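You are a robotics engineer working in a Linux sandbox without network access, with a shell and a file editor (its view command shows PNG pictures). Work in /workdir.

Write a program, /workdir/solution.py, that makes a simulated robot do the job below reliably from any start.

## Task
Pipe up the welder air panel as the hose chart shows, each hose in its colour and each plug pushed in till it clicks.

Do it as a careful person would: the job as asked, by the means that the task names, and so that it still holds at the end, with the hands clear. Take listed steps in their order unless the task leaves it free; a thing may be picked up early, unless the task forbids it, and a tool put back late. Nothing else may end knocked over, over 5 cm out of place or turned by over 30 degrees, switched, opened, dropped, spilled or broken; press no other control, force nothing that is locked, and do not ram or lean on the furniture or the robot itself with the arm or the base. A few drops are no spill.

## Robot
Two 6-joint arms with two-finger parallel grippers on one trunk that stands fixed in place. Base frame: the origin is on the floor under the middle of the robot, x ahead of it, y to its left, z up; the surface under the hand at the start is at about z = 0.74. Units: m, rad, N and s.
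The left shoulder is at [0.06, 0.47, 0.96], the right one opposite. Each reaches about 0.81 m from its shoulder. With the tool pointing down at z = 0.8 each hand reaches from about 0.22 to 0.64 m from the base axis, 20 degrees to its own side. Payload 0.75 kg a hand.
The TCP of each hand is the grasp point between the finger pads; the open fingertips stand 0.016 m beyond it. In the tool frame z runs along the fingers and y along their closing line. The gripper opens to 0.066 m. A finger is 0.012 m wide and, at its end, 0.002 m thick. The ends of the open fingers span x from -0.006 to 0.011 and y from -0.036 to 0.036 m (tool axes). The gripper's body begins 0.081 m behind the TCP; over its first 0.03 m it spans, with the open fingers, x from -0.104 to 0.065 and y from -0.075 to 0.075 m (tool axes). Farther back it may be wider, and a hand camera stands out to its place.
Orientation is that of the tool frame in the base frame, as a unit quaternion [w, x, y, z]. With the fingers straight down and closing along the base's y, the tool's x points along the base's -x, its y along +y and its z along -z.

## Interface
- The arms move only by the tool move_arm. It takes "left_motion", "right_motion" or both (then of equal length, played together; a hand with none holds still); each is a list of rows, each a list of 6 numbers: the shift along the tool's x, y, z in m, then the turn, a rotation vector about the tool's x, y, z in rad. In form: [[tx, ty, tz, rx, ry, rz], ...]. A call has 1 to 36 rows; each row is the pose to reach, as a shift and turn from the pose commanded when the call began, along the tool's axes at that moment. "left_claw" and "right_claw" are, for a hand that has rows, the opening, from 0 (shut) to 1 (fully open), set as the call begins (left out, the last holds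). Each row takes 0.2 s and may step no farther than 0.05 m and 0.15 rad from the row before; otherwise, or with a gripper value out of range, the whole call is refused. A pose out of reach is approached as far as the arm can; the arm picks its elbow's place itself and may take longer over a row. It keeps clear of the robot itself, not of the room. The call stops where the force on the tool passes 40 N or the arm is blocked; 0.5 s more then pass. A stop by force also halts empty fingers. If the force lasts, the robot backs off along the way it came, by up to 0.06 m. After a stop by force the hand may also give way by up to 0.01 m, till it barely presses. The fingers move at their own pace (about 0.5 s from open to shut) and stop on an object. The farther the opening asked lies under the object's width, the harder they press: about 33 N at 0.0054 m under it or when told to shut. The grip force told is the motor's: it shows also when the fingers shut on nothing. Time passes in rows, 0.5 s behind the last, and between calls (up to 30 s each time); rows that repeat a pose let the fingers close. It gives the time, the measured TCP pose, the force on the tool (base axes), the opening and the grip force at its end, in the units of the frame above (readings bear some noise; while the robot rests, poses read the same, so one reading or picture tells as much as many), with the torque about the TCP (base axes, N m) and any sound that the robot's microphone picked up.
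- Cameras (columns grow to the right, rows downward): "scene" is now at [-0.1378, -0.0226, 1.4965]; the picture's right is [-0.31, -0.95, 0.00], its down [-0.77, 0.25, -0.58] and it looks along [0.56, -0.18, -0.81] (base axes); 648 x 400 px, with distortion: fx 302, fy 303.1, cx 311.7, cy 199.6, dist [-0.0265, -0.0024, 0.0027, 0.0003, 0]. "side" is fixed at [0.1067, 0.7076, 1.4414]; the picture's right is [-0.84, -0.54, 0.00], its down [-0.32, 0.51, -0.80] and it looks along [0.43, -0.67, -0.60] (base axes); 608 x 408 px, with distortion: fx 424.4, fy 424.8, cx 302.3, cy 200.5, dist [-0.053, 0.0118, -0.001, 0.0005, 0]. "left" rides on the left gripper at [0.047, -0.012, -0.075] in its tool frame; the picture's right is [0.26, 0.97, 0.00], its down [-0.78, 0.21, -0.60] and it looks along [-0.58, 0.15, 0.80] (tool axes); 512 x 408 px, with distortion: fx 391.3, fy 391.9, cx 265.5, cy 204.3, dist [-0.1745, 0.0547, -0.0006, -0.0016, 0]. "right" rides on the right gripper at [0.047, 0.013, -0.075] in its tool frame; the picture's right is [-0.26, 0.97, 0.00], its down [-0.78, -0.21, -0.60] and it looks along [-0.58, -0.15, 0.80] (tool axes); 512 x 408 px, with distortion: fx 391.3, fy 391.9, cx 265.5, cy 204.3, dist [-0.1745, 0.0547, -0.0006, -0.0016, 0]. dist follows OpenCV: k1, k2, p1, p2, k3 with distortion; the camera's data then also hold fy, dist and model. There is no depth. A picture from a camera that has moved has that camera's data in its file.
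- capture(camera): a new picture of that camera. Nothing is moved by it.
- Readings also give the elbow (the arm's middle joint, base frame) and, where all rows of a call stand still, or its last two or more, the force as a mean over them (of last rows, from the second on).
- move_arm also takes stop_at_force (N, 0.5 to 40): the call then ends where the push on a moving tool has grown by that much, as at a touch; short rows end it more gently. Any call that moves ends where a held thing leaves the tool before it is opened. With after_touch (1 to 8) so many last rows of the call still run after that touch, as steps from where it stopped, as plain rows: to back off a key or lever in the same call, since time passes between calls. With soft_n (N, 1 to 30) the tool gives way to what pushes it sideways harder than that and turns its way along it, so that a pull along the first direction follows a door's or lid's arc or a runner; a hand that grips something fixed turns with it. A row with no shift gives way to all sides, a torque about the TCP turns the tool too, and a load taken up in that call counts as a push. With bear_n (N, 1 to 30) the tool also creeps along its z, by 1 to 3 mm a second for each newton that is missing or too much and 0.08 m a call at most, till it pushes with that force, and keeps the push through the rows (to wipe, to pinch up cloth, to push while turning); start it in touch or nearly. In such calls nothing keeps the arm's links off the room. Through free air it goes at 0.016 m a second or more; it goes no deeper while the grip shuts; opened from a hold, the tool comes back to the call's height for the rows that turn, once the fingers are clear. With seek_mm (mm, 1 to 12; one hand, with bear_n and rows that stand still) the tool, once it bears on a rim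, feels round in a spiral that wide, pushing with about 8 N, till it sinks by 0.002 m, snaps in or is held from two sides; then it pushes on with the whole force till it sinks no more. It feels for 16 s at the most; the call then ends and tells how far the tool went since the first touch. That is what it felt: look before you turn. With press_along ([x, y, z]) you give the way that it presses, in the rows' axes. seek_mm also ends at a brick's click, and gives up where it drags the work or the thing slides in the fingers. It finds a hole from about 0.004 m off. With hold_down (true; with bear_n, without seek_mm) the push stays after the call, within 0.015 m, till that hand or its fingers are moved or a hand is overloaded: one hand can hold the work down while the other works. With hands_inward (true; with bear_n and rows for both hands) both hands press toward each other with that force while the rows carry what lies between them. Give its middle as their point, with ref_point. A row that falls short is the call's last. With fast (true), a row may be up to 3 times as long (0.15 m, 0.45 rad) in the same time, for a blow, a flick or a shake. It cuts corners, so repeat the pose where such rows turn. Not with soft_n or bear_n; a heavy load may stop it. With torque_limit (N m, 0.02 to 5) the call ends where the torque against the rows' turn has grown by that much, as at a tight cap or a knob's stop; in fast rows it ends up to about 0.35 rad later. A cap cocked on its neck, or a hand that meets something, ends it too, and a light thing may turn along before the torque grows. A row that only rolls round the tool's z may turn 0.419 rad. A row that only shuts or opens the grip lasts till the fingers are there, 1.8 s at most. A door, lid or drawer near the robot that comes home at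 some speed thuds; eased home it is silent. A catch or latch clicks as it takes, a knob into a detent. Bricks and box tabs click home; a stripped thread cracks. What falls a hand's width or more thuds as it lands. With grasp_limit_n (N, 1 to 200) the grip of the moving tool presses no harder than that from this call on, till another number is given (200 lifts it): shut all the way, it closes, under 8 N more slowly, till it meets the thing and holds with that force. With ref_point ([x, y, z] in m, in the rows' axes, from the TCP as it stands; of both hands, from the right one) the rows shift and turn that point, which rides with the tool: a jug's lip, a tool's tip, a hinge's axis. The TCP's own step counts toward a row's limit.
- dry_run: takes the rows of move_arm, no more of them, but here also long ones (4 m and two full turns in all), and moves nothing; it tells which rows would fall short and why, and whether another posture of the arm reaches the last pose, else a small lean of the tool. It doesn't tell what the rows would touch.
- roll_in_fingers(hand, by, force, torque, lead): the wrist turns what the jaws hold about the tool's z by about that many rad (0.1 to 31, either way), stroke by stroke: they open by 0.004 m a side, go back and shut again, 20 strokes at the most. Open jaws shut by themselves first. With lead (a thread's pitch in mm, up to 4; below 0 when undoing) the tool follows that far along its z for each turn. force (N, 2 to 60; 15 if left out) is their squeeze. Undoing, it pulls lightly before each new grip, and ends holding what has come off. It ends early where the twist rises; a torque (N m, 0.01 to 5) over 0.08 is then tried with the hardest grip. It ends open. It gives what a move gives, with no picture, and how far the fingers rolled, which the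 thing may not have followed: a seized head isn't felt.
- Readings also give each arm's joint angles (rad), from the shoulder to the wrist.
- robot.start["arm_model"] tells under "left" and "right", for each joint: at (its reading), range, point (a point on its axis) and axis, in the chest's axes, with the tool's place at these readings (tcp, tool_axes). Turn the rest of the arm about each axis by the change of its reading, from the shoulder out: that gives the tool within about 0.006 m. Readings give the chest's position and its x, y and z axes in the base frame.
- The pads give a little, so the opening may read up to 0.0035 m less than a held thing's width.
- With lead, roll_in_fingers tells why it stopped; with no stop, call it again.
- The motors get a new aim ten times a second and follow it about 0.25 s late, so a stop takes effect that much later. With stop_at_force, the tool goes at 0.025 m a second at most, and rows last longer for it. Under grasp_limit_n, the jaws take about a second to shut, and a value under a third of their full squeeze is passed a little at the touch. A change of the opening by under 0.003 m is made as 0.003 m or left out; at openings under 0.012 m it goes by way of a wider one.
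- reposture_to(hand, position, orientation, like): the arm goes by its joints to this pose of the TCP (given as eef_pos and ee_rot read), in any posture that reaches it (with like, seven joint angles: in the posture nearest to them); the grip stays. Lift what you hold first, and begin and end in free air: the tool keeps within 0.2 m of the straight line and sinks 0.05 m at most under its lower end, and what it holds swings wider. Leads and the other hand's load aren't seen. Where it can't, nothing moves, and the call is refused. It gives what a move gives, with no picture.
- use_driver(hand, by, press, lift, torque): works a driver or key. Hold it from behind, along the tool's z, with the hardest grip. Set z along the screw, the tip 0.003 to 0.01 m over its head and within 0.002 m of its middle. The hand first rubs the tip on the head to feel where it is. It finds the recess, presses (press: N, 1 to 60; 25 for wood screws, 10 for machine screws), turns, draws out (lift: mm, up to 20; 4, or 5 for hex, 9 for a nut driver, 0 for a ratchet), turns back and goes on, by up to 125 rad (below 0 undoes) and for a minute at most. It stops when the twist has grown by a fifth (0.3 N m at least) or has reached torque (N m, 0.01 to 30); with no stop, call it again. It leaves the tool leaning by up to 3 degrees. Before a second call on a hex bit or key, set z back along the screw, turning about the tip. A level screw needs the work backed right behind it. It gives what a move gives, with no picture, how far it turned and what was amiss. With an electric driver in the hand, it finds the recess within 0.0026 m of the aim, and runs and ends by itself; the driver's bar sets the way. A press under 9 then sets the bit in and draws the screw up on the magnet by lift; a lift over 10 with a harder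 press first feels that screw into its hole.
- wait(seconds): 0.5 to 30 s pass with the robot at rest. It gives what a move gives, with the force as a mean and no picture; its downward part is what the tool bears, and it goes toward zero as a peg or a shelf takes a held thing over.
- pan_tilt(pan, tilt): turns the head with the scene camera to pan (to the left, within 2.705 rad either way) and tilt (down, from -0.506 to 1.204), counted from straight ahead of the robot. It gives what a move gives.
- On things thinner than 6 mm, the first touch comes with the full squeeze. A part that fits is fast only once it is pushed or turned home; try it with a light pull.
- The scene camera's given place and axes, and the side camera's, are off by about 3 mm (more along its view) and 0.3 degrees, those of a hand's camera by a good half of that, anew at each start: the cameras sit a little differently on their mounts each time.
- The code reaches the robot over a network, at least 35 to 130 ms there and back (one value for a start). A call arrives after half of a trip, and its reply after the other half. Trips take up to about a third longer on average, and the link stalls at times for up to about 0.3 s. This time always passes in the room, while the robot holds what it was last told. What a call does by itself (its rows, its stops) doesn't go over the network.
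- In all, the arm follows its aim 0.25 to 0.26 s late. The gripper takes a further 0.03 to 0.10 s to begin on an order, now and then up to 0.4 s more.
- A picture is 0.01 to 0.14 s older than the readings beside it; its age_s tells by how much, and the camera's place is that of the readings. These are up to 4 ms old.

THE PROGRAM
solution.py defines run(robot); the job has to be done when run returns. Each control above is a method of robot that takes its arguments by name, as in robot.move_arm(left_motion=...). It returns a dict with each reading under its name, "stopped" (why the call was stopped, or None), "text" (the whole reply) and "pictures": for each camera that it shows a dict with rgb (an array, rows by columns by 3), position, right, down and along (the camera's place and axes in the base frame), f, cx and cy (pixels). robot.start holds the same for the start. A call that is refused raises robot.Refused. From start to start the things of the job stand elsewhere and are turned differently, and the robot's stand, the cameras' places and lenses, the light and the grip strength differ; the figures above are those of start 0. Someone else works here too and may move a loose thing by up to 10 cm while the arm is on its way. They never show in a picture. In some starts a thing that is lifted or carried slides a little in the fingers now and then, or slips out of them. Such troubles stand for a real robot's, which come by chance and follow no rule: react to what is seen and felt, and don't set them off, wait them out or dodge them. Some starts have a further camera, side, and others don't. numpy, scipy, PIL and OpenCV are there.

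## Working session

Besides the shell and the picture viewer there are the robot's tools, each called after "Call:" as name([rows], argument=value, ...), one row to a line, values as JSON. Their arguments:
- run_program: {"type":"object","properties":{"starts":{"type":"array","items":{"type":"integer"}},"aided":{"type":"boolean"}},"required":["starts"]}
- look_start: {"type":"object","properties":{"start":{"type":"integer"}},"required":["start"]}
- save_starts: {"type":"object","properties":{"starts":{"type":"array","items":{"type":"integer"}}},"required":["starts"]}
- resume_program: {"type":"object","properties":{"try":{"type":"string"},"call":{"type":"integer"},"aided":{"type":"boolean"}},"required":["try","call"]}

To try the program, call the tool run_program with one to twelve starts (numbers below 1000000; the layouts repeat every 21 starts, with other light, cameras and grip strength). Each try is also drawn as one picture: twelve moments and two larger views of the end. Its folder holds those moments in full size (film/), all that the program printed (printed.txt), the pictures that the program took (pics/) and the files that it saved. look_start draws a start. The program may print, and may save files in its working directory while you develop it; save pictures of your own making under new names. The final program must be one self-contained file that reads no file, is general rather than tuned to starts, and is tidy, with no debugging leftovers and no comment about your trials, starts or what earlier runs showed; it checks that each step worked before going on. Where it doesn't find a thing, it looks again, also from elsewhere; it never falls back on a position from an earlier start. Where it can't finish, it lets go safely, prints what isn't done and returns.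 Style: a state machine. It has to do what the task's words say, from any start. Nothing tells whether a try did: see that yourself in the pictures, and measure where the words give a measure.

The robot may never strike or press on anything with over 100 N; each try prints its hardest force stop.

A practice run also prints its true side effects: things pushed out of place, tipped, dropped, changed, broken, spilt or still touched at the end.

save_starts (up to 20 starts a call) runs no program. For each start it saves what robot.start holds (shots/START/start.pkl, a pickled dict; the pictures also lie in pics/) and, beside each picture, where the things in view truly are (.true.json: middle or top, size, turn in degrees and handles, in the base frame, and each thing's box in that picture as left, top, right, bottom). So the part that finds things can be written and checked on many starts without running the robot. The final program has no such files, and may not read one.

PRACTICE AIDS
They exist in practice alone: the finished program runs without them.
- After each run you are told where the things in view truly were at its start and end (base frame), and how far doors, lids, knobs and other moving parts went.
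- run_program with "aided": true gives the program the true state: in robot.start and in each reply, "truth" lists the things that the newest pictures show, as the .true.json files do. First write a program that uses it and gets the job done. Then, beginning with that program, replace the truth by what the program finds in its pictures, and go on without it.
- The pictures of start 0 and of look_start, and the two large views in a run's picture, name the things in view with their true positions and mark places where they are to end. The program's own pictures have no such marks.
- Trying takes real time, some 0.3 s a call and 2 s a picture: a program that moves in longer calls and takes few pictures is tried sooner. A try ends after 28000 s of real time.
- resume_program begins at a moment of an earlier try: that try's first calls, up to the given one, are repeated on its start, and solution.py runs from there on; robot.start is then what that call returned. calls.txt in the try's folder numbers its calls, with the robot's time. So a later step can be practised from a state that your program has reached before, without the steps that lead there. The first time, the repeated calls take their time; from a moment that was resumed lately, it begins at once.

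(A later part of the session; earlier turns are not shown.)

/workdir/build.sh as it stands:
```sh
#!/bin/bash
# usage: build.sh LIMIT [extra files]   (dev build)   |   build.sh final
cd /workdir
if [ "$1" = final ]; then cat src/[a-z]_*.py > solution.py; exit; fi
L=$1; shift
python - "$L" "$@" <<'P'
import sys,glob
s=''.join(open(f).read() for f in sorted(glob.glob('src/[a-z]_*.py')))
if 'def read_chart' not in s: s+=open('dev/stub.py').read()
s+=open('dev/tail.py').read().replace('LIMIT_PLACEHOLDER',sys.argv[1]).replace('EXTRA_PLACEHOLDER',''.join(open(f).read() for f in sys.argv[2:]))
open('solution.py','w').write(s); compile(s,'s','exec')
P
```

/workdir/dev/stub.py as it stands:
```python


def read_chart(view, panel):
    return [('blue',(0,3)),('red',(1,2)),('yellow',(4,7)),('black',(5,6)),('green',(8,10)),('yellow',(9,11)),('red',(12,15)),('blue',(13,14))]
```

```bash
cd /workdir; cp -r src src_049; cat src/e_job.py | sed -n 1,330p
```

```text
# ---------------------------------------------------------------- the job

class State(enum.Enum):
    READ = enum.auto()
    SURVEY = enum.auto()
    CHOOSE = enum.auto()
    FIND = enum.auto()
    SEARCH = enum.auto()
    SEEK = enum.auto()
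    PEER = enum.auto()
    PLAN = enum.auto()
    APPROACH = enum.auto()
    GRASP = enum.auto()
    CARRY = enum.auto()
    ALIGN = enum.auto()
    INSERT = enum.auto()
    PUSH = enum.auto()
    RELEASE = enum.auto()
    RECALL = enum.auto()
    UNPLUG = enum.auto()
    RELAY = enum.auto()
    DRAG = enum.auto()
    SET_DOWN = enum.auto()
    RECOVER = enum.auto()
    INSPECT = enum.auto()
    FINISH = enum.auto()
    DONE = enum.auto()


class Job:
    """The state machine: each state is a method that gives the next state."""

    MOST_TROUBLES = 150
    # Where the tip is aimed, as (left, up) from the hole's middle, after so many misses.
    AIMS = MM * np.array([[0, 0], [0, 0], [0, 1.2], [0, -1.2]])
    # The forces of the pushes on a plug's latch, with the first hold and with later ones, and of the pulls on it.
    PUSHES, PULLS = ((24, 32, 41, 50, 58), (32, 45, 58, 64)), (14, 22, 30, 38, 46, 54)
    # Where else a plug is sought, at first and when it is lost, as shifts from where it was thought to be.
    BESIDE = np.array([(-0.03, 0.05, 0), (-0.03, -0.05, 0)])
    AROUND = np.array([(-0.13, 0, 0), (-0.11, 0.14, 0), (-0.11, -0.14, 0), (0.02, 0.16, 0), (0.02, -0.16, 0),
                       (-0.06, 0.28, 0), (-0.06, -0.28, 0)])

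    def __init__(self, robot):
        self.robot = robot
        self.arms = [Arm(robot, hand) for hand in HANDS]
        self.calibration = self.arm = self.end = self.step = self.way = self.lead = self.haul = None
        self.ends, self.views, self.crossings, self.entered = [], [], [], set()
        self.roll, self.misses = 0.0, 0
        self.chance = np.random.default_rng(0)

    def run(self):
        state, troubles = State.READ, 0
        while state is not State.DONE:
            try:
                state = getattr(self, state.name.lower())()
            except (Trouble, self.robot.Refused) as trouble:
                print(f"{state.name.lower()}, {self.end or 'panel'}: {trouble}")
                troubles += 1
                if state is State.FINISH:
                    state = State.DONE
                elif state is State.READ or troubles > self.MOST_TROUBLES:
                    state = State.FINISH
                else:
                    state = State.CHOOSE if state is State.RECOVER else State.RECOVER

    # ---- what is known

    @property
    def panel(self):
        return self.calibration.panel

    @property
    def carried(self):
        return self.arm.held.moved(self.arm.tool)

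    def seated_plugs(self):
        return [self.panel.seated(end.colour, end.port) for end in self.ends if end.seated]

    def obstacles(self):
        """The panel and the plugs that the hand has to keep clear of while it works on the present end."""
        rows = [panel_balls(self.panel)] + [plug_balls(plug, True) for plug in self.seated_plugs()]
        return np.vstack(rows + [plug_balls(end.plug, False) for end in self.ends
                                 if not (end.seated or end.lost or end is self.end)])

    def others(self):
        """One end of each hose but the present one."""
        return [end for end in self.ends if end.port < end.partner.port and self.end not in (end, end.partner)]

    def strands(self):
        """The hoses around the present plug, as obstacles: those from the ports, and loose ones of other colours."""
        plug, middle = self.end.plug, self.end.plug.at(-0.04)
        colours = {end.colour for end in self.others() if not (end.seated and end.partner.seated)
                   and gaps(middle[None], [course(end.plug, end.partner.plug)])[0] < 0.15}
        rows = [hovering_balls(trace_hose(self.views, seated, 0.17)) for seated in self.seated_plugs()
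                if abs((seated.seam - middle) @ self.panel.left) < 0.19]
        return np.vstack(rows + [balls(find_strands(self.views, self.panel, plug.seam, colours - {plug.colour}), 0.0, 0.2)])

    def strays(self):
        """Where the last picture shows the present hose to the panel's sides, well away from all others."""
        courses = [course(end.plug, end.partner.plug) for end in self.others()]
        spots = find_stray(self.views[-1], self.end.colour, self.panel) if self.views else np.empty((0, 4))
        return spots[cdist(spots[:, :2], np.vstack(courses)[:, :2]).min(1) > 0.06]

    def look(self):
        self.views = self.views[-5:] + [self.arm.look(self.seated_plugs())]
        return self.views[-1]

    def note(self, view, colours=COLOURS):
        """Matches the plugs in a picture to the ends that are not yet seated."""
        panel = self.panel
        for colour in colours:
            ends = []
            for end in (end for end in self.ends if end.colour == colour and not end.seated):
                empty = port_empty(view, panel, end.port)
                plug = find_in_port(view, colour, panel, end.port) if end.port in self.entered and not empty else None
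                if plug is not None:
                    end.see(plug)
                    end.tried, end.seated = True, end.clicked and panel.depth(plug, end.port) > SEATED_DEPTH - 1.8 * MM
                elif empty or not end.tried or end.looks > 2:
                    if empty:
                        end.tried, end.clicked, end.recalled, end.pushes = False, False, False, 0
                    ends.append(end)
            plugs = find_plugs(view, colour, panel, [end.plug for end in ends if end.fresh]) if ends else []
            if plugs:
                gains = np.array([[end.claim(plug, view) for end in ends] for plug in plugs]).clip(0)
                for row, column in zip(*linear_sum_assignment(gains, maximize=True)):
                    if gains[row, column] > 0:
                        ends[column].see(plugs[row])

    def confirm(self, view):
        """Whether a picture shows the present plug's outline where it was; a deep shadow can hide its colour."""
        plug = refit(view, self.end.plug, fit_edges)
        if plug.score > 0.55:
            self.end.see(plug)
        return self.end.plug is plug

    def scan(self):
        """Looks at the bench, and notes the plugs and which hoses lie across which."""
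        view = self.look()
        self.note(view)
        for *pair, point in find_crossings(view, self.panel):
            if all(known != pair or np.linalg.norm(point - spot) > CROSSING_SIZE for *known, spot in self.crossings):
                self.crossings.append((*pair, point))

    def stir(self):
        """Forgets what may change once the present hose is touched."""
        end = self.end
        hose = [course(end.plug, end.partner.plug)]
        self.crossings = [(*pair, point) for *pair, point in self.crossings
                          if end.colour not in pair or gaps(point[None], hose)[0] > 0.06]
        for each in self.ends:
            each.fresh, each.looks = False, 0
        self.views, end.clicked, end.stirred, end.partner.stirred = [], False, True, True

    def pick(self, grasps):
        """Settles on the best of these grasps; after setbacks it shuns what was tried, and leaves more to chance."""
        costs = [grasp.cost + (grasp.arm is not self.arm) + 7 * self.end.repeats(grasp) for grasp in grasps]
        self.way = grasps[np.argmin(costs + min(self.end.snags, 4) * self.chance.random(len(grasps)))]
        return self.way

    def pinching(self):
        """Whether the fingers have closed on a hose along with the plug."""
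        return GRIP_PLAY < self.arm.gap - GRIP_GAP < 2 * HOSE_RADIUS + GRIP_PLAY

    def tip_error(self):
        """Where the held plug's tip is from its port, as (inward, left, up)."""
        panel = self.panel
        return panel.local(self.carried.at(TIP)) - panel.local(panel.ports[self.end.port])

    def glide(self, depth):
        """Where the tip should be from its port at this depth.

        It comes in on a slope, from above and from the robot's middle, so that no joint has to turn back.
        """
        slope = 0.22 * max(-depth - 3 * MM, 0)
        return np.append(depth, self.AIMS[self.misses] + [-self.arm.side * slope, slope])

    def glide_pose(self, depth):
        tool = port_pose(self.panel, self.end.port, self.arm.held, 0, self.roll)
        return shifted(tool, self.panel.frame[:3, :3] @ self.glide(depth))

    def drawn_back(self):
        """The tool's pose with the held plug just off the bench and clear of the plugs in the ports."""
        tip = self.carried.at(TIP)
        back = max(self.panel.local(tip)[0] + 0.045, 0)
        return shifted(self.arm.tool, max(REST_Z + 5 * MM - tip[2], 0) * UP - back * self.panel.inward)

    def check_hold(self):
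        """Looks at the held plug and its port, and makes sure that the plug can be set in as it is held."""
        if abs(self.arm.gap - GRIP_GAP) > 2 * MM:
            raise Trouble("the plug has slipped from the fingers")
        self.look()
        held = self.arm.held
        along, _, rise = (held.at(GRIP_STATION) - GRIP) @ held.axes()
        pitch = np.arctan2(held.axis[2], -held.axis[0]) - self.way.tilt
        if held.score < 0.42 or rise < -4.5 * MM or abs(along) > 15 * MM or abs(pitch) > 0.35:
            raise Trouble("the plug sits badly in the fingers")

    # ---- moves

    def reach(self, goal, branch=1, opening=None):
        """Takes the empty hand to a pose high over the hoses; from beside the panel it first comes straight back."""
        if self.arm.astray:
            self.arm.jump(self.arm.joints)
        ahead = self.panel.local(self.arm.tool[:3, 3])[0]
        if ahead > 0:
            self.arm.move([shifted(self.arm.tool, -(ahead + 0.05) * self.panel.inward)])
        if self.arm.branch != branch:
            self.arm.jump(self.arm.solve(goal, branch))
        self.arm.travel([goal], opening=opening)

    def use(self, arm):
        """Makes this the working arm, with the other one out of its way."""
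        if self.arm not in (None, arm):
            self.reach(park_pose(self.arm))
        self.arm = arm

    def overlook(self, point, distance, arms, yaw=0.0):
        """Brings the camera of one of these arms over a point; tells whether one gets there."""
        options = [(*view_pose(arm, point, distance, yaw), arm) for arm in arms]
        cost, goal, arm = min(options, key=lambda option: option[0] + 3 * (option[2] is not self.arm))
        if cost < np.inf:
            self.use(arm)
            self.reach(goal, opening=FULL_OPENING)
        return cost < np.inf

    def glance(self, point):
        """Looks at a point of the bench for the present end, each time from another side."""
        end, point = self.end, np.append(np.clip(point[0], 0.25, self.panel.middle[0] - 0.03), point[1:])
        yaw = (0, 0.5, -0.5)[end.looks % 3] + self.chance.uniform(-0.2, 0.2) * bool(end.snags)
        end.looks += 1
        if self.overlook(point, 0.27, self.arms, yaw):
            self.scan()

    def hunt(self, points, clearness):
        """Glances at these points until the plug shows so clearly, or its hose beside the panel; gives the state for that."""
        end = self.end
        for point in points:
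            self.glance(point)
            if end.seated or end.fresh and end.plug.score > clearness:
                return State.CHOOSE
            if not end.partner.seated and np.any(self.panel.local(self.strays()[:, :3])[:, 0] > 0.02):
                return State.SEEK
        return None

    def creep(self, depth):
        """Takes the held plug's tip a short step along its glide, making up for most of its error."""
        error = self.tip_error()
        shift = self.panel.frame[:3, :3] @ (self.glide(depth) - error + 0.25 * (error - self.glide(error[0])))
        if self.arm.slide(shifted(self.arm.tool, shift), self.arm.lead)["stopped"]:
            raise Trouble("the plug was stopped on its way to the port")

    def press(self, origin, depth, force, pulse=False):
        """Aims the held plug this far along the port's axis from origin, and with this force beyond that."""
        arm, inward = self.arm, self.panel.inward
        arm.slide(shifted(origin, depth * inward), self.lead + arm.give(force * inward, arm.held.at(TIP)), pulse)
        if not arm.clicked and self.tip_error()[0] > SEATED_DEPTH + 7 * MM:
            raise Trouble("the plug gives way in the fingers")

    def mouth_pose(self):
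        """The tool's pose, as it is turned now, with the held plug's tip in the port's mouth."""
        return shifted(self.arm.tool, self.panel.frame[:3, :3] @ (self.glide(0) - self.tip_error()))

    def let_go(self):
        """Opens the fingers, and draws the hand out along them and up. A plug that has clicked is seated."""
        arm, end = self.arm, self.end
        arm.grip(max(GRIP_OPENING - 3 * MM, arm.gap + 4 * MM))
        if arm.clicked and arm.held is not None:
            end.seated, end.clicked, end.plug = True, True, self.panel.seated(end.colour, end.port)
        arm.held = None
        if arm.astray:
            arm.jump(arm.joints)
        clear = backed(arm.tool, np.clip((CARRY_Z - arm.tool[2, 3]) / -arm.tool[2, 2], 0.01, 0.08))
        arm.travel([clear, raised(arm, clear, max(0.88, clear[2, 3]), arm.branch)], step=0.022)

    # ---- states

    def read(self):
        """Finds the panel and reads the chart with the head's camera."""
        for arm in self.arms:
            arm.jump(arm.solve(park_pose(arm), 1))
        for pan, tilt in ((0.0, 0.78), (-0.1, 0.68), (0.1, 0.6), (0.0, 0.86)):
            self.robot.pan_tilt(pan=pan, tilt=tilt)
            view = View(self.robot.capture(camera="scene")["pictures"]["scene"])
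            panel = find_panel(view)
            chart = None if panel is None else read_chart(view, Panel(*panel))
            if chart:
                break
        else:
            raise Trouble("the panel or its chart was not found")
        self.calibration = Calibration(panel)
        for arm in self.arms:
            arm.calibration = self.calibration
        for colour, ports in chart:
            first, second = (End(colour, port, self.panel) for port in ports)
            first.partner, second.partner = second, first
            self.ends += [first, second]
        return State.SURVEY

    def survey(self):
        """Looks over the hoses and the ports with both hands."""
        for arm, sideways in itertools.product(self.arms[::-1], (0.36, 0.2, 0.05)):
            if self.overlook(place(self.panel.frame, (-0.12, arm.side * sideways, -PORT_HEIGHT)), 0.3, [arm]):
                self.scan()
        self.views = []
        return State.CHOOSE

    def choose(self):
        """Picks the next end: that of a hose that is begun, was just laid anew or strays, else the first of the best plan."""
        ends = [end for end in self.ends if end.waiting]
        begun = [end for end in ends if end.tried or end.laid or end.strayed or not end.partner.waiting]
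        self.end = self.step = None
        if max(arm.clock for arm in self.arms) > TIME_ALLOWED:
            return State.FINISH
        if not ends:
            return State.INSPECT
        if begun:
            self.end = min(begun, key=lambda end: not end.tried)
        else:
            self.step = Planner(self.ends, self.crossings, self.panel, self.arms).next_step()
            self.end = end = self.step.end
            if self.step.port == end.partner.port:
                end.port, end.partner.port = end.partner.port, end.port
        if self.end.strayed:
            return State.SEEK
        return State.PLAN if self.end.fresh and self.end.looks else State.FIND

    def find(self):
        """Looks for the plug where it is thought to be."""
        end, spot = self.end, self.end.expected.at(-0.04)
```

```bash
cd /workdir; cat src/e_job.py | sed -n 331,640p
```

```text
        end.fresh = False
        return self.hunt([spot], 0.68) or self.hunt(spot + self.BESIDE, 0.62) or State.SEARCH

    def search(self):
        """Looks for a lost plug where the head's camera shows its colour, then farther and farther around."""
        end, around = self.end, self.end.expected.at(-0.04) + self.AROUND
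        end.lost = True
        self.reach(park_pose(self.arm))
        view = View(self.robot.capture(camera="scene")["pictures"]["scene"])
        taken = [course(other.plug, other.partner.plug) for other in self.others() if other.colour == end.colour]
        spots = spot_hose(view, end.colour, self.panel, np.reshape(taken, (-1, 3)))
        return self.hunt([*spots, *around], 0.62) or (State.RECALL if end.partner.seated else State.SEEK)

    def seek(self):
        """Looks to the panel's sides for a hose that has rolled there, and picks a way to fetch it."""
        end, panel, self.step = self.end, self.panel, None
        end.laid, end.strayed, end.lost = False, False, True
        arms = self.arms if panel.local(end.expected.seam)[1] > 0 else self.arms[::-1]
        for arm, ahead in itertools.product(arms, (-0.12, 0.05)):
            point = place(panel.frame, (ahead, arm.side * 0.53, -PORT_HEIGHT))
            if not self.overlook(point, 0.3, [arm], self.chance.uniform(-0.3, 0.3)):
                continue
            self.scan()
            if end.fresh:
                return State.CHOOSE
            spots = self.strays()
            if len(spots) and self.pick(plan_fetches(arm, end.colour, spots, panel, self.obstacles())).cost < 30:
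                ahead, sideways, _ = panel.local(spots[:, :3]).T
                self.haul = np.maximum([ahead.min() + 0.24, 0.58 - np.abs(sideways).max()], 0) * [-1, arm.side]
                end.strayed = True
                return State.APPROACH
        end.tangled = True
        end.setbacks += PATIENCE // 6 * end.partner.lost
        raise Trouble("the plug was not found")

    def peer(self):
        """Takes a further look at a plug that is hard to get at, to see how the hoses around it run."""
        end, before = self.end, self.end.plug
        self.glance(before.at(-0.06))
        if end.plug.score < before.score:
            end.plug = before
        return State.CHOOSE if end.seated else State.PLAN

    def plan(self):
        """Picks the way to take the plug, or its hose if that is to be laid elsewhere."""
        end, step, obstacles = self.end, self.step, np.vstack([self.obstacles(), self.strands()])
        if step is None or step.port is not None:
            grasps = plan_grasps(self.arms, end.plug, self.panel, end.port, obstacles, end.restless)
        else:
            grasps = plan_leashes(step.arm, end.plug, trace_hose(self.views, end.plug, 0.11), obstacles)
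        way = self.pick(grasps)
        if way.cost > 9 and end.looks < 2:
            return State.PEER
        if end.partner.seated and not end.tried and way.cost > 13 + 4 * (end.restarts - end.snags):
            return State.RECALL
        if way.cost == np.inf or not end.partner.seated and way.cost > 15 + 3 * end.setbacks:
            raise Trouble("there is no room for the fingers")
        return State.APPROACH

    def approach(self):
        """Brings the hand close and measures the plug from there."""
        end, way = self.end, self.way
        self.use(way.arm)
        arm, near = way.arm, backed(way.pose(), 0.04)
        high = raised(arm, backed(near, 0.03), near[2, 3] + 0.075, way.branch)
        if arm.astray or arm.branch != way.branch or np.linalg.norm((arm.tool - near)[:2, 3]) > 0.15:
            self.reach(raised(arm, high, high[2, 3] + 0.03, way.branch), way.branch)
        arm.travel([high, backed(near, 0.02), near], opening=way.opening + 12 * MM * (not way.leash))
        before, view = end.plug, self.look()
        self.note(view, [end.colour])
        if end.seated:
            return State.RELEASE
        gone = end.plug is before and not (way.leash or end.tried or self.confirm(view))
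        shift = np.inf if gone else np.linalg.norm(end.plug.seam - before.seam)
        if shift > (25 if end.restless else 8) * MM or end.plug.axis @ before.axis < 0.97:
            end.restless, end.fresh = end.partner.seated, shift < 25 * MM
            end.set_back()
            arm.travel([high])
            return State.CHOOSE
        self.way = way._replace(target=centred(view, way.target, (6 if self.step else 20) * MM) if way.leash else end.plug)
        return State.GRASP

    def grasp(self):
        """Goes down along the fingers and closes them on the plug's sleeve, or on its hose.

        A plug in a port that cannot be had without the hose that is wound around it is drawn out together with that.
        """
        arm, end, way, goal = self.arm, self.end, self.way, self.way.pose()
        self.stir()
        arm.clicked = False
        end.attempts.append(way.target.at(GRIP_STATION))
        coming, touching = way.way_in()
        arm.travel(coming, step=0.016, opening=way.opening)
        arm.feel(touching)
        if (goal - arm.tool)[:3, 3] @ goal[:3, 2] > 7 * MM:
            raise Trouble("the fingers were held up")
        arm.grip(0)
        wound = end.tried and end.snags > 3 and self.pinching()
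        if not (MM < arm.gap < 7.5 * MM if way.leash else wound or abs(arm.gap - GRIP_GAP) < GRIP_PLAY):
            raise Trouble(f"the fingers closed to {arm.gap / MM:.1f} mm")
        held = way.target.moved(np.linalg.inv(goal if way.on_bench else arm.tool))
        axis = unit(held.axis * [1, 0, 1])
        arm.held = Plug(held.colour, held.at(GRIP_STATION) * [1, 0, 1] + (way.leash - GRIP_STATION) * axis, axis)
        self.roll, self.misses = way.roll, 0
        if self.step is not None and self.step.port is None:
            return State.RELAY
        if way.leash:
            return State.DRAG
        if end.recalled or wound:
            return State.UNPLUG
        depth = self.panel.depth(way.target, end.port)
        if depth > 6 * MM:
            arm.move([shifted(arm.tool, 1.5 * MM * self.panel.inward)])
            return State.INSERT
        return State.ALIGN if depth > 0 else State.CARRY

    def carry(self):
        """Draws the plug clear, lifts it over the hoses and brings it in front of its port."""
        arm, end, panel = self.arm, self.end, self.panel
        cost, self.roll = plan_insertion(arm, arm.branch, arm.held, panel, end.port, self.obstacles())
        if cost > 12 + 3 * end.setbacks:
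            return State.SET_DOWN
        clear, ready = self.drawn_back(), self.glide_pose(-0.028)
        over = shifted(ready, (CARRY_Z - panel.middle[2]) * UP - 0.012 * panel.inward)
        if self.step is not None:
            end.partner.plug = self.step.landing
        arm.travel([clear, shifted(clear, (CARRY_Z - place(clear, arm.held.seam)[2]) * UP), over, ready], step=0.024)
        self.check_hold()
        return State.ALIGN

    def align(self):
        """Runs the plug's tip up to the hole, steered by a picture that shows both."""
        self.arm.travel([self.glide_pose(-0.032), self.glide_pose(-0.018)], step=0.012)
        for depth in (-13, -9):
            self.creep(depth * MM)
        self.check_hold()
        for depth in (-6, -3.5, -1):
            self.creep(depth * MM)
        return State.INSERT

    def insert(self):
        """Feels the tip into the hole, in short steps and with little force."""
        self.entered.add(self.end.port)
        self.end.tried, self.lead = True, self.arm.lead
        origin, depth, force = self.mouth_pose(), self.tip_error()[0], 0
        while depth < 6.5 * MM and force <= (6 if depth < 3 * MM else 12):
            self.press(origin, depth + 3 * MM, force)
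            before, depth = depth, self.tip_error()[0]
            force += 3 * (depth - before < 2 * MM)
        if self.arm.clicked:
            return State.RELEASE
        if depth >= 6.5 * MM:
            return State.PUSH
        if self.misses + 1 == len(self.AIMS):
            raise Trouble("the plug did not find its hole")
        self.misses += 1
        self.arm.move([self.arm.tool])
        return State.ALIGN

    def push(self):
        """Pushes the plug home, harder each time, until it clicks.

        One that gives no click is not latched, however deep it looks: it is taken anew, and in the end set in afresh.
        """
        arm, end, origin = self.arm, self.end, self.mouth_pose()
        for force in self.PUSHES[end.pushes > 0]:
            self.press(origin, SEATED_DEPTH - 2 * MM, force, pulse=True)
            if arm.clicked:
                return State.RELEASE
        end.plug, end.pushes = self.panel.seated(end.colour, end.port), end.pushes + 1
        end.recalled = end.pushes % 3 == 0
        end.set_back()
        return State.RELEASE

    def release(self):
        """Stops pushing and lets go."""
        self.arm.move([self.arm.tool])
        self.let_go()
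        return State.CHOOSE

    def recall(self):
        """Gives up a second plug that cannot be got at: the first is to come out, so that the hose is laid anew."""
        end, first = self.end, self.end.partner
        end.set_back()
        end.snags, end.restarts, end.restless = 0, end.restarts + 1, False
        if end.waiting and first.setbacks < PATIENCE // 2:
            end.tangled = True
            first.reopen(0)
            first.clicked, first.recalled = False, True
        return State.CHOOSE

    def unplug(self):
        """Pulls the plug straight out of its port, harder each time."""
        arm, end = self.arm, self.end
        following = State.SET_DOWN if end.partner.tangled or self.pinching() else State.ALIGN
        arm.move([shifted(arm.tool, -1.5 * MM * self.panel.inward)])
        origin, self.lead, end.recalled = arm.tool, arm.lead, False
        for force in self.PULLS:
            self.press(origin, -4 * MM, -force)
            if self.tip_error()[0] < SEATED_DEPTH - 8 * MM:
                break
        else:
            raise Trouble("the plug does not come out")
        arm.travel([self.drawn_back()], step=0.012)
        return following

    def relay(self):
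        """Lifts the hose clear of the bench and lays it down in its new lane."""
        arm, end, step = self.arm, self.end, self.step
        path = relay_path(arm, self.panel, step.goal, step.landing)
        for each in (end, end.partner):
            each.relays, each.snags, each.tangled = each.relays + 1, 0, False
        arm.travel(path[:3], step=0.025)
        end.plug, end.partner.plug, end.laid, end.partner.laid = step.goal, step.landing, True, True
        arm.move(path[3:], step=0.02)
        self.let_go()
        self.step = None
        return State.FIND

    def drag(self):
        """Draws a stray hose outward, clear of the panel's end, and back to where its plugs can be taken."""
        arm, end, panel = self.arm, self.end, self.panel
        back, outward = self.haul[:, None] * [panel.inward, panel.left]
        goal, lifted = self.carried.moved(pose(position=back + outward)), shifted(arm.tool, 0.02 * UP)
        end.set_back()
        for each in (end, end.partner):
            each.plug = lying(panel, end.colour, -0.1, arm.side * 0.48)
            each.lost, each.strayed, each.snags = True, False, 0
        lowered = [holding(laying(arm, goal), goal, lift) for lift in (0.02, 3 * MM)]
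        arm.move([lifted, shifted(lifted, outward), *lowered], step=0.02)
        self.let_go()
        return State.FIND

    def set_down(self):
        """Lays the held plug on the bench: on a free place if its hose was begun, else in the lane that it came from."""
        arm, end, panel = self.arm, self.end, self.panel
        end.set_back()
        if end.partner.seated or panel.depth(self.way.target, end.port) > 0:
            end.plug = plan_rest(arm, end, panel, self.arms, self.others(), self.obstacles(), self.chance)
        else:
            forward = max(-0.1 - panel.local(self.way.target.seam)[0], 0) * (self.way.target.axis @ panel.inward > 0.3)
            end.plug = self.way.target.moved(pose(position=forward * panel.inward))
        clear, goal = self.drawn_back(), holding(arm.held, end.plug, 3 * MM)
        if self.way.on_bench and arm.solve(goal, arm.branch) is None:
            goal = shifted(self.way.pose(), 3 * MM * UP)
            end.plug = arm.held.moved(goal)
        overhead = [shifted(tool, max(CARRY_Z - tool[2, 3], 0) * UP) for tool in (clear, goal)]
        arm.move([clear, *overhead, goal], step=0.02)
        end.tried = False
        self.let_go()
        return State.CHOOSE

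    def recover(self):
        """After a setback: lays down what is still held, unless it sticks in its port, and clears the hand."""
        arm, end = self.arm, self.end
        if arm.held is not None and not arm.clicked:
            end.plug = self.carried
            if arm.gap > 2 * MM and not 4.5 * MM < self.panel.depth(end.plug, end.port) < SEATED_DEPTH + 8 * MM:
                with contextlib.suppress(Trouble, self.robot.Refused):
                    return self.set_down()
        if end is not None:
            end.set_back()
            end.fresh = False
        if arm.held is not None or arm.tool[2, 3] < 0.86:
            self.let_go()
        return State.CHOOSE

    def inspect(self):
        """Looks along the ports; where one is empty or its plug is not home, that end is taken up again."""
        for ports in np.split(np.arange(len(self.panel.ports)), 4)[::self.arm.side]:
            doubts = [end for end in self.ends if end.seated and end.port in ports and end.doubts < 2]
            for yaw in (0, 0.3, -0.3):
                if doubts and self.overlook(np.mean([end.plug.seam for end in doubts], axis=0), 0.22, self.arms, yaw):
                    view = self.look()
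                    view.open = view.bare
                    plugs = [find_in_port(view, end.colour, self.panel, end.port) for end in doubts]
                    doubts = [end for end, plug in zip(doubts, plugs)
                              if plug is None or self.panel.depth(plug, end.port) < SEATED_DEPTH - 2.6 * MM]
            for end in doubts:
                end.reopen(2)
                end.doubts += 1
                end.set_back()
        self.views = []
        return State.CHOOSE if any(end.waiting for end in self.ends) else State.FINISH

    def finish(self):
        """Tells what is left undone, and parks the hand."""
        for end in self.ends:
            if not end.seated:
                print(f"Not done: the {end} is not plugged in.")
        if not self.ends:
            print("Not done: no hose is plugged in.")
        if self.arm is not None:
            if self.arm.tool[2, 3] < 0.86 or self.arm.held is not None:
                self.let_go()
            self.reach(park_pose(self.arm), opening=FULL_OPENING)
        return State.DONE


def run(robot):
    Job(robot).run()
```

```bash
cd /workdir; sed -n 1,60p src/a_base.py; sed -n 130,322p src/c_arm.py
```

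```text
"""Pipes up the welder air panel as its hose chart shows.

The head camera finds the panel and reads the chart. The hand cameras find the plugs, and the
blue rings of the ports serve to calibrate each arm's joint readings while it works.
"""
import contextlib
import copy
import enum
import functools
import itertools
import re
import typing

import cv2
import numpy as np
from scipy import ndimage
from scipy.linalg import block_diag
from scipy.optimize import linear_sum_assignment
from scipy.spatial.distance import cdist
from scipy.spatial.transform import Rotation

MM = 0.001
AHEAD, LEFT, UP = np.eye(3)
HANDS = ("left", "right")
COLOURS = ("red", "blue", "yellow", "green", "black")

# The bench and the panel's make: ports per block from left to right, and their spacing.
TABLE_Z = 0.74
BLOCKS = (2, 3, 1, 4, 1, 3, 2)
PORT_PITCH, BLOCK_PITCH, PORT_HEIGHT = 42 * MM, 54 * MM, 50 * MM
RING_RADIUS, RING_INSIDE = 10.5 * MM, 6.05 * MM
# How high and deep the panel is, and how far it and the bench reach to each side of its middle.
PANEL_TOP, PANEL_DEPTH, PANEL_END, BENCH_END = 0.14, 0.08, 0.4, 0.7

# A plug, along its axis from the seam between the coloured sleeve and the steel barrel.
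PLUG_RADIUS = 8 * MM
BOOT_END, SLEEVE_END, BARREL_END, TIP = -26 * MM, -18 * MM, 12 * MM, 28 * MM
REST_Z, SEATED_DEPTH = TABLE_Z + PLUG_RADIUS, TIP - BARREL_END

# A hose's length from seam to seam, its radius, the step in which it is traced, and how far a crossing of two reaches.
HOSE_LENGTH, HOSE_RADIUS, HOSE_STEP, CROSSING_SIZE = 0.4, 3 * MM, 6 * MM, 12 * MM

# The hull of one finger in tool axes, with y counted outward from its pad.
FINGER = MM * np.array([[7, 0, 17], [7, 1.5, 17], [-3, 0, 16.5], [-22, 5, -50], [-22, 30, -50],
                        [20, 30, -50], [15, 3, -50]])
FULL_OPENING = 66 * MM

# How many setbacks it takes until a plug is given up, and how many seconds until the whole job is.
PATIENCE, TIME_ALLOWED = 22, 3600


class Trouble(Exception):
    """A step did not work out."""


# ---------------------------------------------------------------- geometry

def unit(v):
    return v / np.maximum(np.linalg.norm(v, axis=-1, keepdims=True), 1e-12)


    # How far each joint gives way to a torque, in rad per N m.
    GIVE = np.array([4.7, 3.6, 2.5, 16, 4.5, 30]) * 1e-3

    def __init__(self, robot, hand):
        self.robot, self.hand = robot, hand
        self.side = 1 if hand == "left" else -1
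        self.chain = Chain(robot.start["arm_model"][hand], robot.start["chest position"], self.side)
        self.calibration = self.held = None
        self.clicked = False
        self.take(robot.start)
        self.aim, self.astray = self.read, True
        self.mount = np.linalg.inv(self.read) @ View(robot.start["pictures"][hand]).frame

    def take(self, reply):
        w, x, y, z = reply[self.hand + "_ee_rot"]
        self.branch = 1 if reply[self.hand + "_joint angles"][5] > 0 else -1
        self.read = pose(Rotation.from_quat([x, y, z, w]).as_matrix(), reply[self.hand + "_eef_pos"])
        self.gap, self.clock = reply[self.hand + "_finger_gap"], reply["clock"]
        self.force = np.array(reply[self.hand + "_ft_force"])
        self.listen(reply)

    def listen(self, reply):
        """Notes whether a plug has clicked home, and has not popped out again."""
        heard = str(reply.get("heard"))
        self.clicked = (self.clicked or "snap" in heard or "click" in heard) and "pop" not in heard

    @property
    def joints(self):
        return self.chain.inverse(self.read, self.branch)

    @property
    def errors(self):
        return np.zeros(6) if self.calibration is None else self.calibration.errors(self)

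    @property
    def tool(self):
        return self.chain.forward(self.joints + self.errors)

    def lags(self, joints):
        """How far friction and weight make each joint trail its aim when it rises and when it falls."""
        lever = self.chain.upper * np.sin(joints[1] + self.chain.crank)
        return 1e-3 * np.array([[4, 1 - 25 * lever, 0.5, 2, 5, 1.5], [-4, -24 - 95 * lever, -11.5, -2, -4, -1.5]])

    def give(self, force, point):
        """How far each joint gives way when this point of the tool presses with this force."""
        return self.GIVE * (force @ jacobian(lambda joints: place(self.chain.forward(joints), point), self.joints + self.errors))

    def solve(self, goal, branch):
        """The joint readings at which the tool is truly at goal, or None if the arm works badly there."""
        joints = self.chain.inverse(goal, branch)
        if joints is None:
            return None
        joints = joints - self.errors
        inside = np.all((joints > self.chain.low + 0.04) & (joints < self.chain.high - 0.04))
        return joints if inside and joints[2] > 0.6 and branch * joints[4] > 0.2 and abs(joints[3]) < 2.5 else None

    def resting(self, joints):
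        """The pose to command so that the arm comes to rest at these joint readings."""
        return self.chain.forward(joints + self.lags(joints).mean(0))

    def jump(self, joints):
        """Goes to a posture by the joints, after which the commanded pose is known exactly."""
        if joints is None:
            raise Trouble("the pose is out of reach")
        aim = self.resting(joints)
        x, y, z, w = Rotation.from_matrix(aim[:3, :3]).as_quat().tolist()
        reply = self.robot.reposture_to(hand=self.hand, position=aim[:3, 3].tolist(), orientation=[w, x, y, z],
                                        like=np.insert(joints, 2, 0).tolist())
        self.take(reply)
        self.aim, self.astray = aim, False
        if reply["stopped"]:
            self.aim, self.astray = self.resting(self.joints), True
            raise Trouble("the arm was stopped: " + str(reply["stopped"]))

    def send(self, aims, opening=None):
        """Commands read poses, one a row. A row that comes too near the robot's body is cut short, and is the last."""
        steps = [np.linalg.inv(self.aim) @ aim for aim in aims]
        order = {self.hand + "_motion": [np.append(step[:3, 3], turn_vector(step[:3, :3])).tolist() for step in steps]}
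        if opening is not None:
            order[self.hand + "_claw"] = float(np.clip(opening / FULL_OPENING, 0, 1))
        reply = self.robot.move_arm(**order)
        self.take(reply)
        cut = re.search(r"row (\d+): the arm would meet the robot's body; short by ([\d.]+) m", reply["text"])
        if cut:
            start, goal = [self.aim, *aims][int(cut[1]) - 1:][:2]
            aims = [between(goal, start, min(float(cut[2]) / max(np.linalg.norm((goal - start)[:3, 3]), MM), 1))]
        self.aim = aims[-1]
        if "now the measured one" in reply["text"]:
            self.aim, self.astray = self.resting(self.joints), True
        return reply

    @property
    def lead(self):
        """How far each joint's aim is ahead of it now."""
        return self.chain.inverse(self.aim, self.branch) - self.joints

    def slide(self, goal, lead, pulse=False):
        """One short step to a true pose with this lead, which is exact while no joint turns back.

        A pulse stays there for a moment only and takes the step back.
        """
        joints = self.chain.inverse(goal, self.branch)
        if joints is None:
            raise Trouble("the pose is out of reach")
        aim = self.chain.forward(joints - self.errors + lead)
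        aims = [between(self.aim, aim, share) for share in shares(self.aim, aim, 0.04, 0.12)]
        return self.send(aims + [aim, aim] + aims[::-1] + [self.aim] if pulse else aims)

    def grip(self, opening):
        self.send([self.aim] * 2, opening)

    def path(self, goals, step):
        """Joint angles along straight lines through true poses; bad stretches are bridged by the joints."""
        stations, tool = [self.joints], self.tool
        for goal in goals:
            for share in shares(tool, goal, step, 0.12):
                joints = self.solve(between(tool, goal, share), self.branch)
                if joints is not None:
                    count = int(np.abs(joints - stations[-1]).max() / 0.2) + 1
                    stations += list(np.linspace(stations[-1], joints, count + 1)[1:])
            tool = goal
        if joints is None:
            raise Trouble("the pose is out of reach")
        return stations

    def move(self, goals, step=0.028, opening=None):
        """Moves the tool through true poses, leading each joint by its lag."""
        stations = self.path(goals, step)
        way, aims = np.zeros(6), [self.aim]
        for before, joints in zip(stations, stations[1:]):
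            way = np.where(np.abs(joints - before) > 7e-4, np.sign(joints - before), way)
            rising, falling = self.lags(joints)
            aim = self.chain.forward(joints + (rising * (1 + way) + falling * (1 - way)) / 2)
            aims += [between(aims[-1], aim, share) for share in shares(aims[-1], aim, 0.048, 0.145)]
        for first in range(1, len(aims), 36):
            reply = self.send(aims[first:first + 36], opening)
            if reply["stopped"]:
                break
        return reply

    def travel(self, goals, **options):
        """A move through free air, which has to arrive."""
        reply = self.move(goals, **options)
        if reply["stopped"]:
            raise Trouble("the move was stopped: " + str(reply["stopped"]))
        if np.linalg.norm((self.tool - goals[-1])[:3, 3]) > 0.02:
            self.astray = True
            raise Trouble("the hand did not arrive")

    def feel(self, goals):
        """Goes down through true poses in short steps, until the fingers stand on something."""
        for goal in goals:
            before = self.aim
            self.slide(goal, self.lead)
            if self.force[2] > 9 or self.astray:
                break
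        if self.force[2] > 9 and not self.astray:
            self.send([before])

    def look(self, hidden=()):
        """A picture from the hand's camera, placed where it truly is, with these plugs blanked out.

        It also measures how the held plug lies between the fingers.
        """
        reply = self.robot.capture(camera=self.hand)
        self.listen(reply)
        view = View(reply["pictures"][self.hand])
        self.read = view.frame @ np.linalg.inv(self.mount)
        self.calibration.fade(self)
        view.tool, view.frame = self.calibration.frames(self)
        for side in (-1, 1):
            view.hide(place(view.tool, (FINGER + [0, self.gap / 2, 0]) * [1, side, 1]), 4)
        held = [] if self.held is None else [fit_held(view, self.held).moved(view.tool)]
        view.bare = view.open.copy()
        for plug in held + list(hidden):
            for corners in plug.hulls():
                view.hide(corners, 1)
        before = view.frame
        view.rings = self.calibration.learn(self, view)
        view.tool, view.frame = self.calibration.frames(self)
        for plug in held:
            self.held = plug.moved(np.linalg.inv(view.tool) @ view.frame @ np.linalg.inv(before))
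        return view


def shares(first, second, step, angle):
    """Equal parts of the way between two poses, none longer than step or turning more than angle."""
    spin = np.linalg.norm(turn_vector(first[:3, :3].T @ second[:3, :3]))
    count = int(np.ceil(max(np.linalg.norm((second - first)[:3, 3]) / step, spin / angle, 1e-6)))
    return np.arange(1, count + 1) / count
```

```bash
cd /workdir; ./build.sh final; python -m py_compile solution.py && echo ok; python -m pyflakes solution.py 2>&1 | head; awk 'length>130{print FILENAME": "FNR": "length}' solution.py; grep -n "open(\|truth\|imwrite\|pickle\|print(" solution.py; cp solution.py solution_049.py; wc solution.py
```

```text
ok
python3.13: No module named pyflakes
1437:    def reopen(self, pushes):
1748:                print(f"{state.name.lower()}, {self.end or 'panel'}: {trouble}")
2209:            first.reopen(0)
2301:                end.reopen(2)
2311:                print(f"Not done: the {end} is not plugged in.")
2313:            print("Not done: no hose is plugged in.")
  2322  15106 118565 solution.py
```

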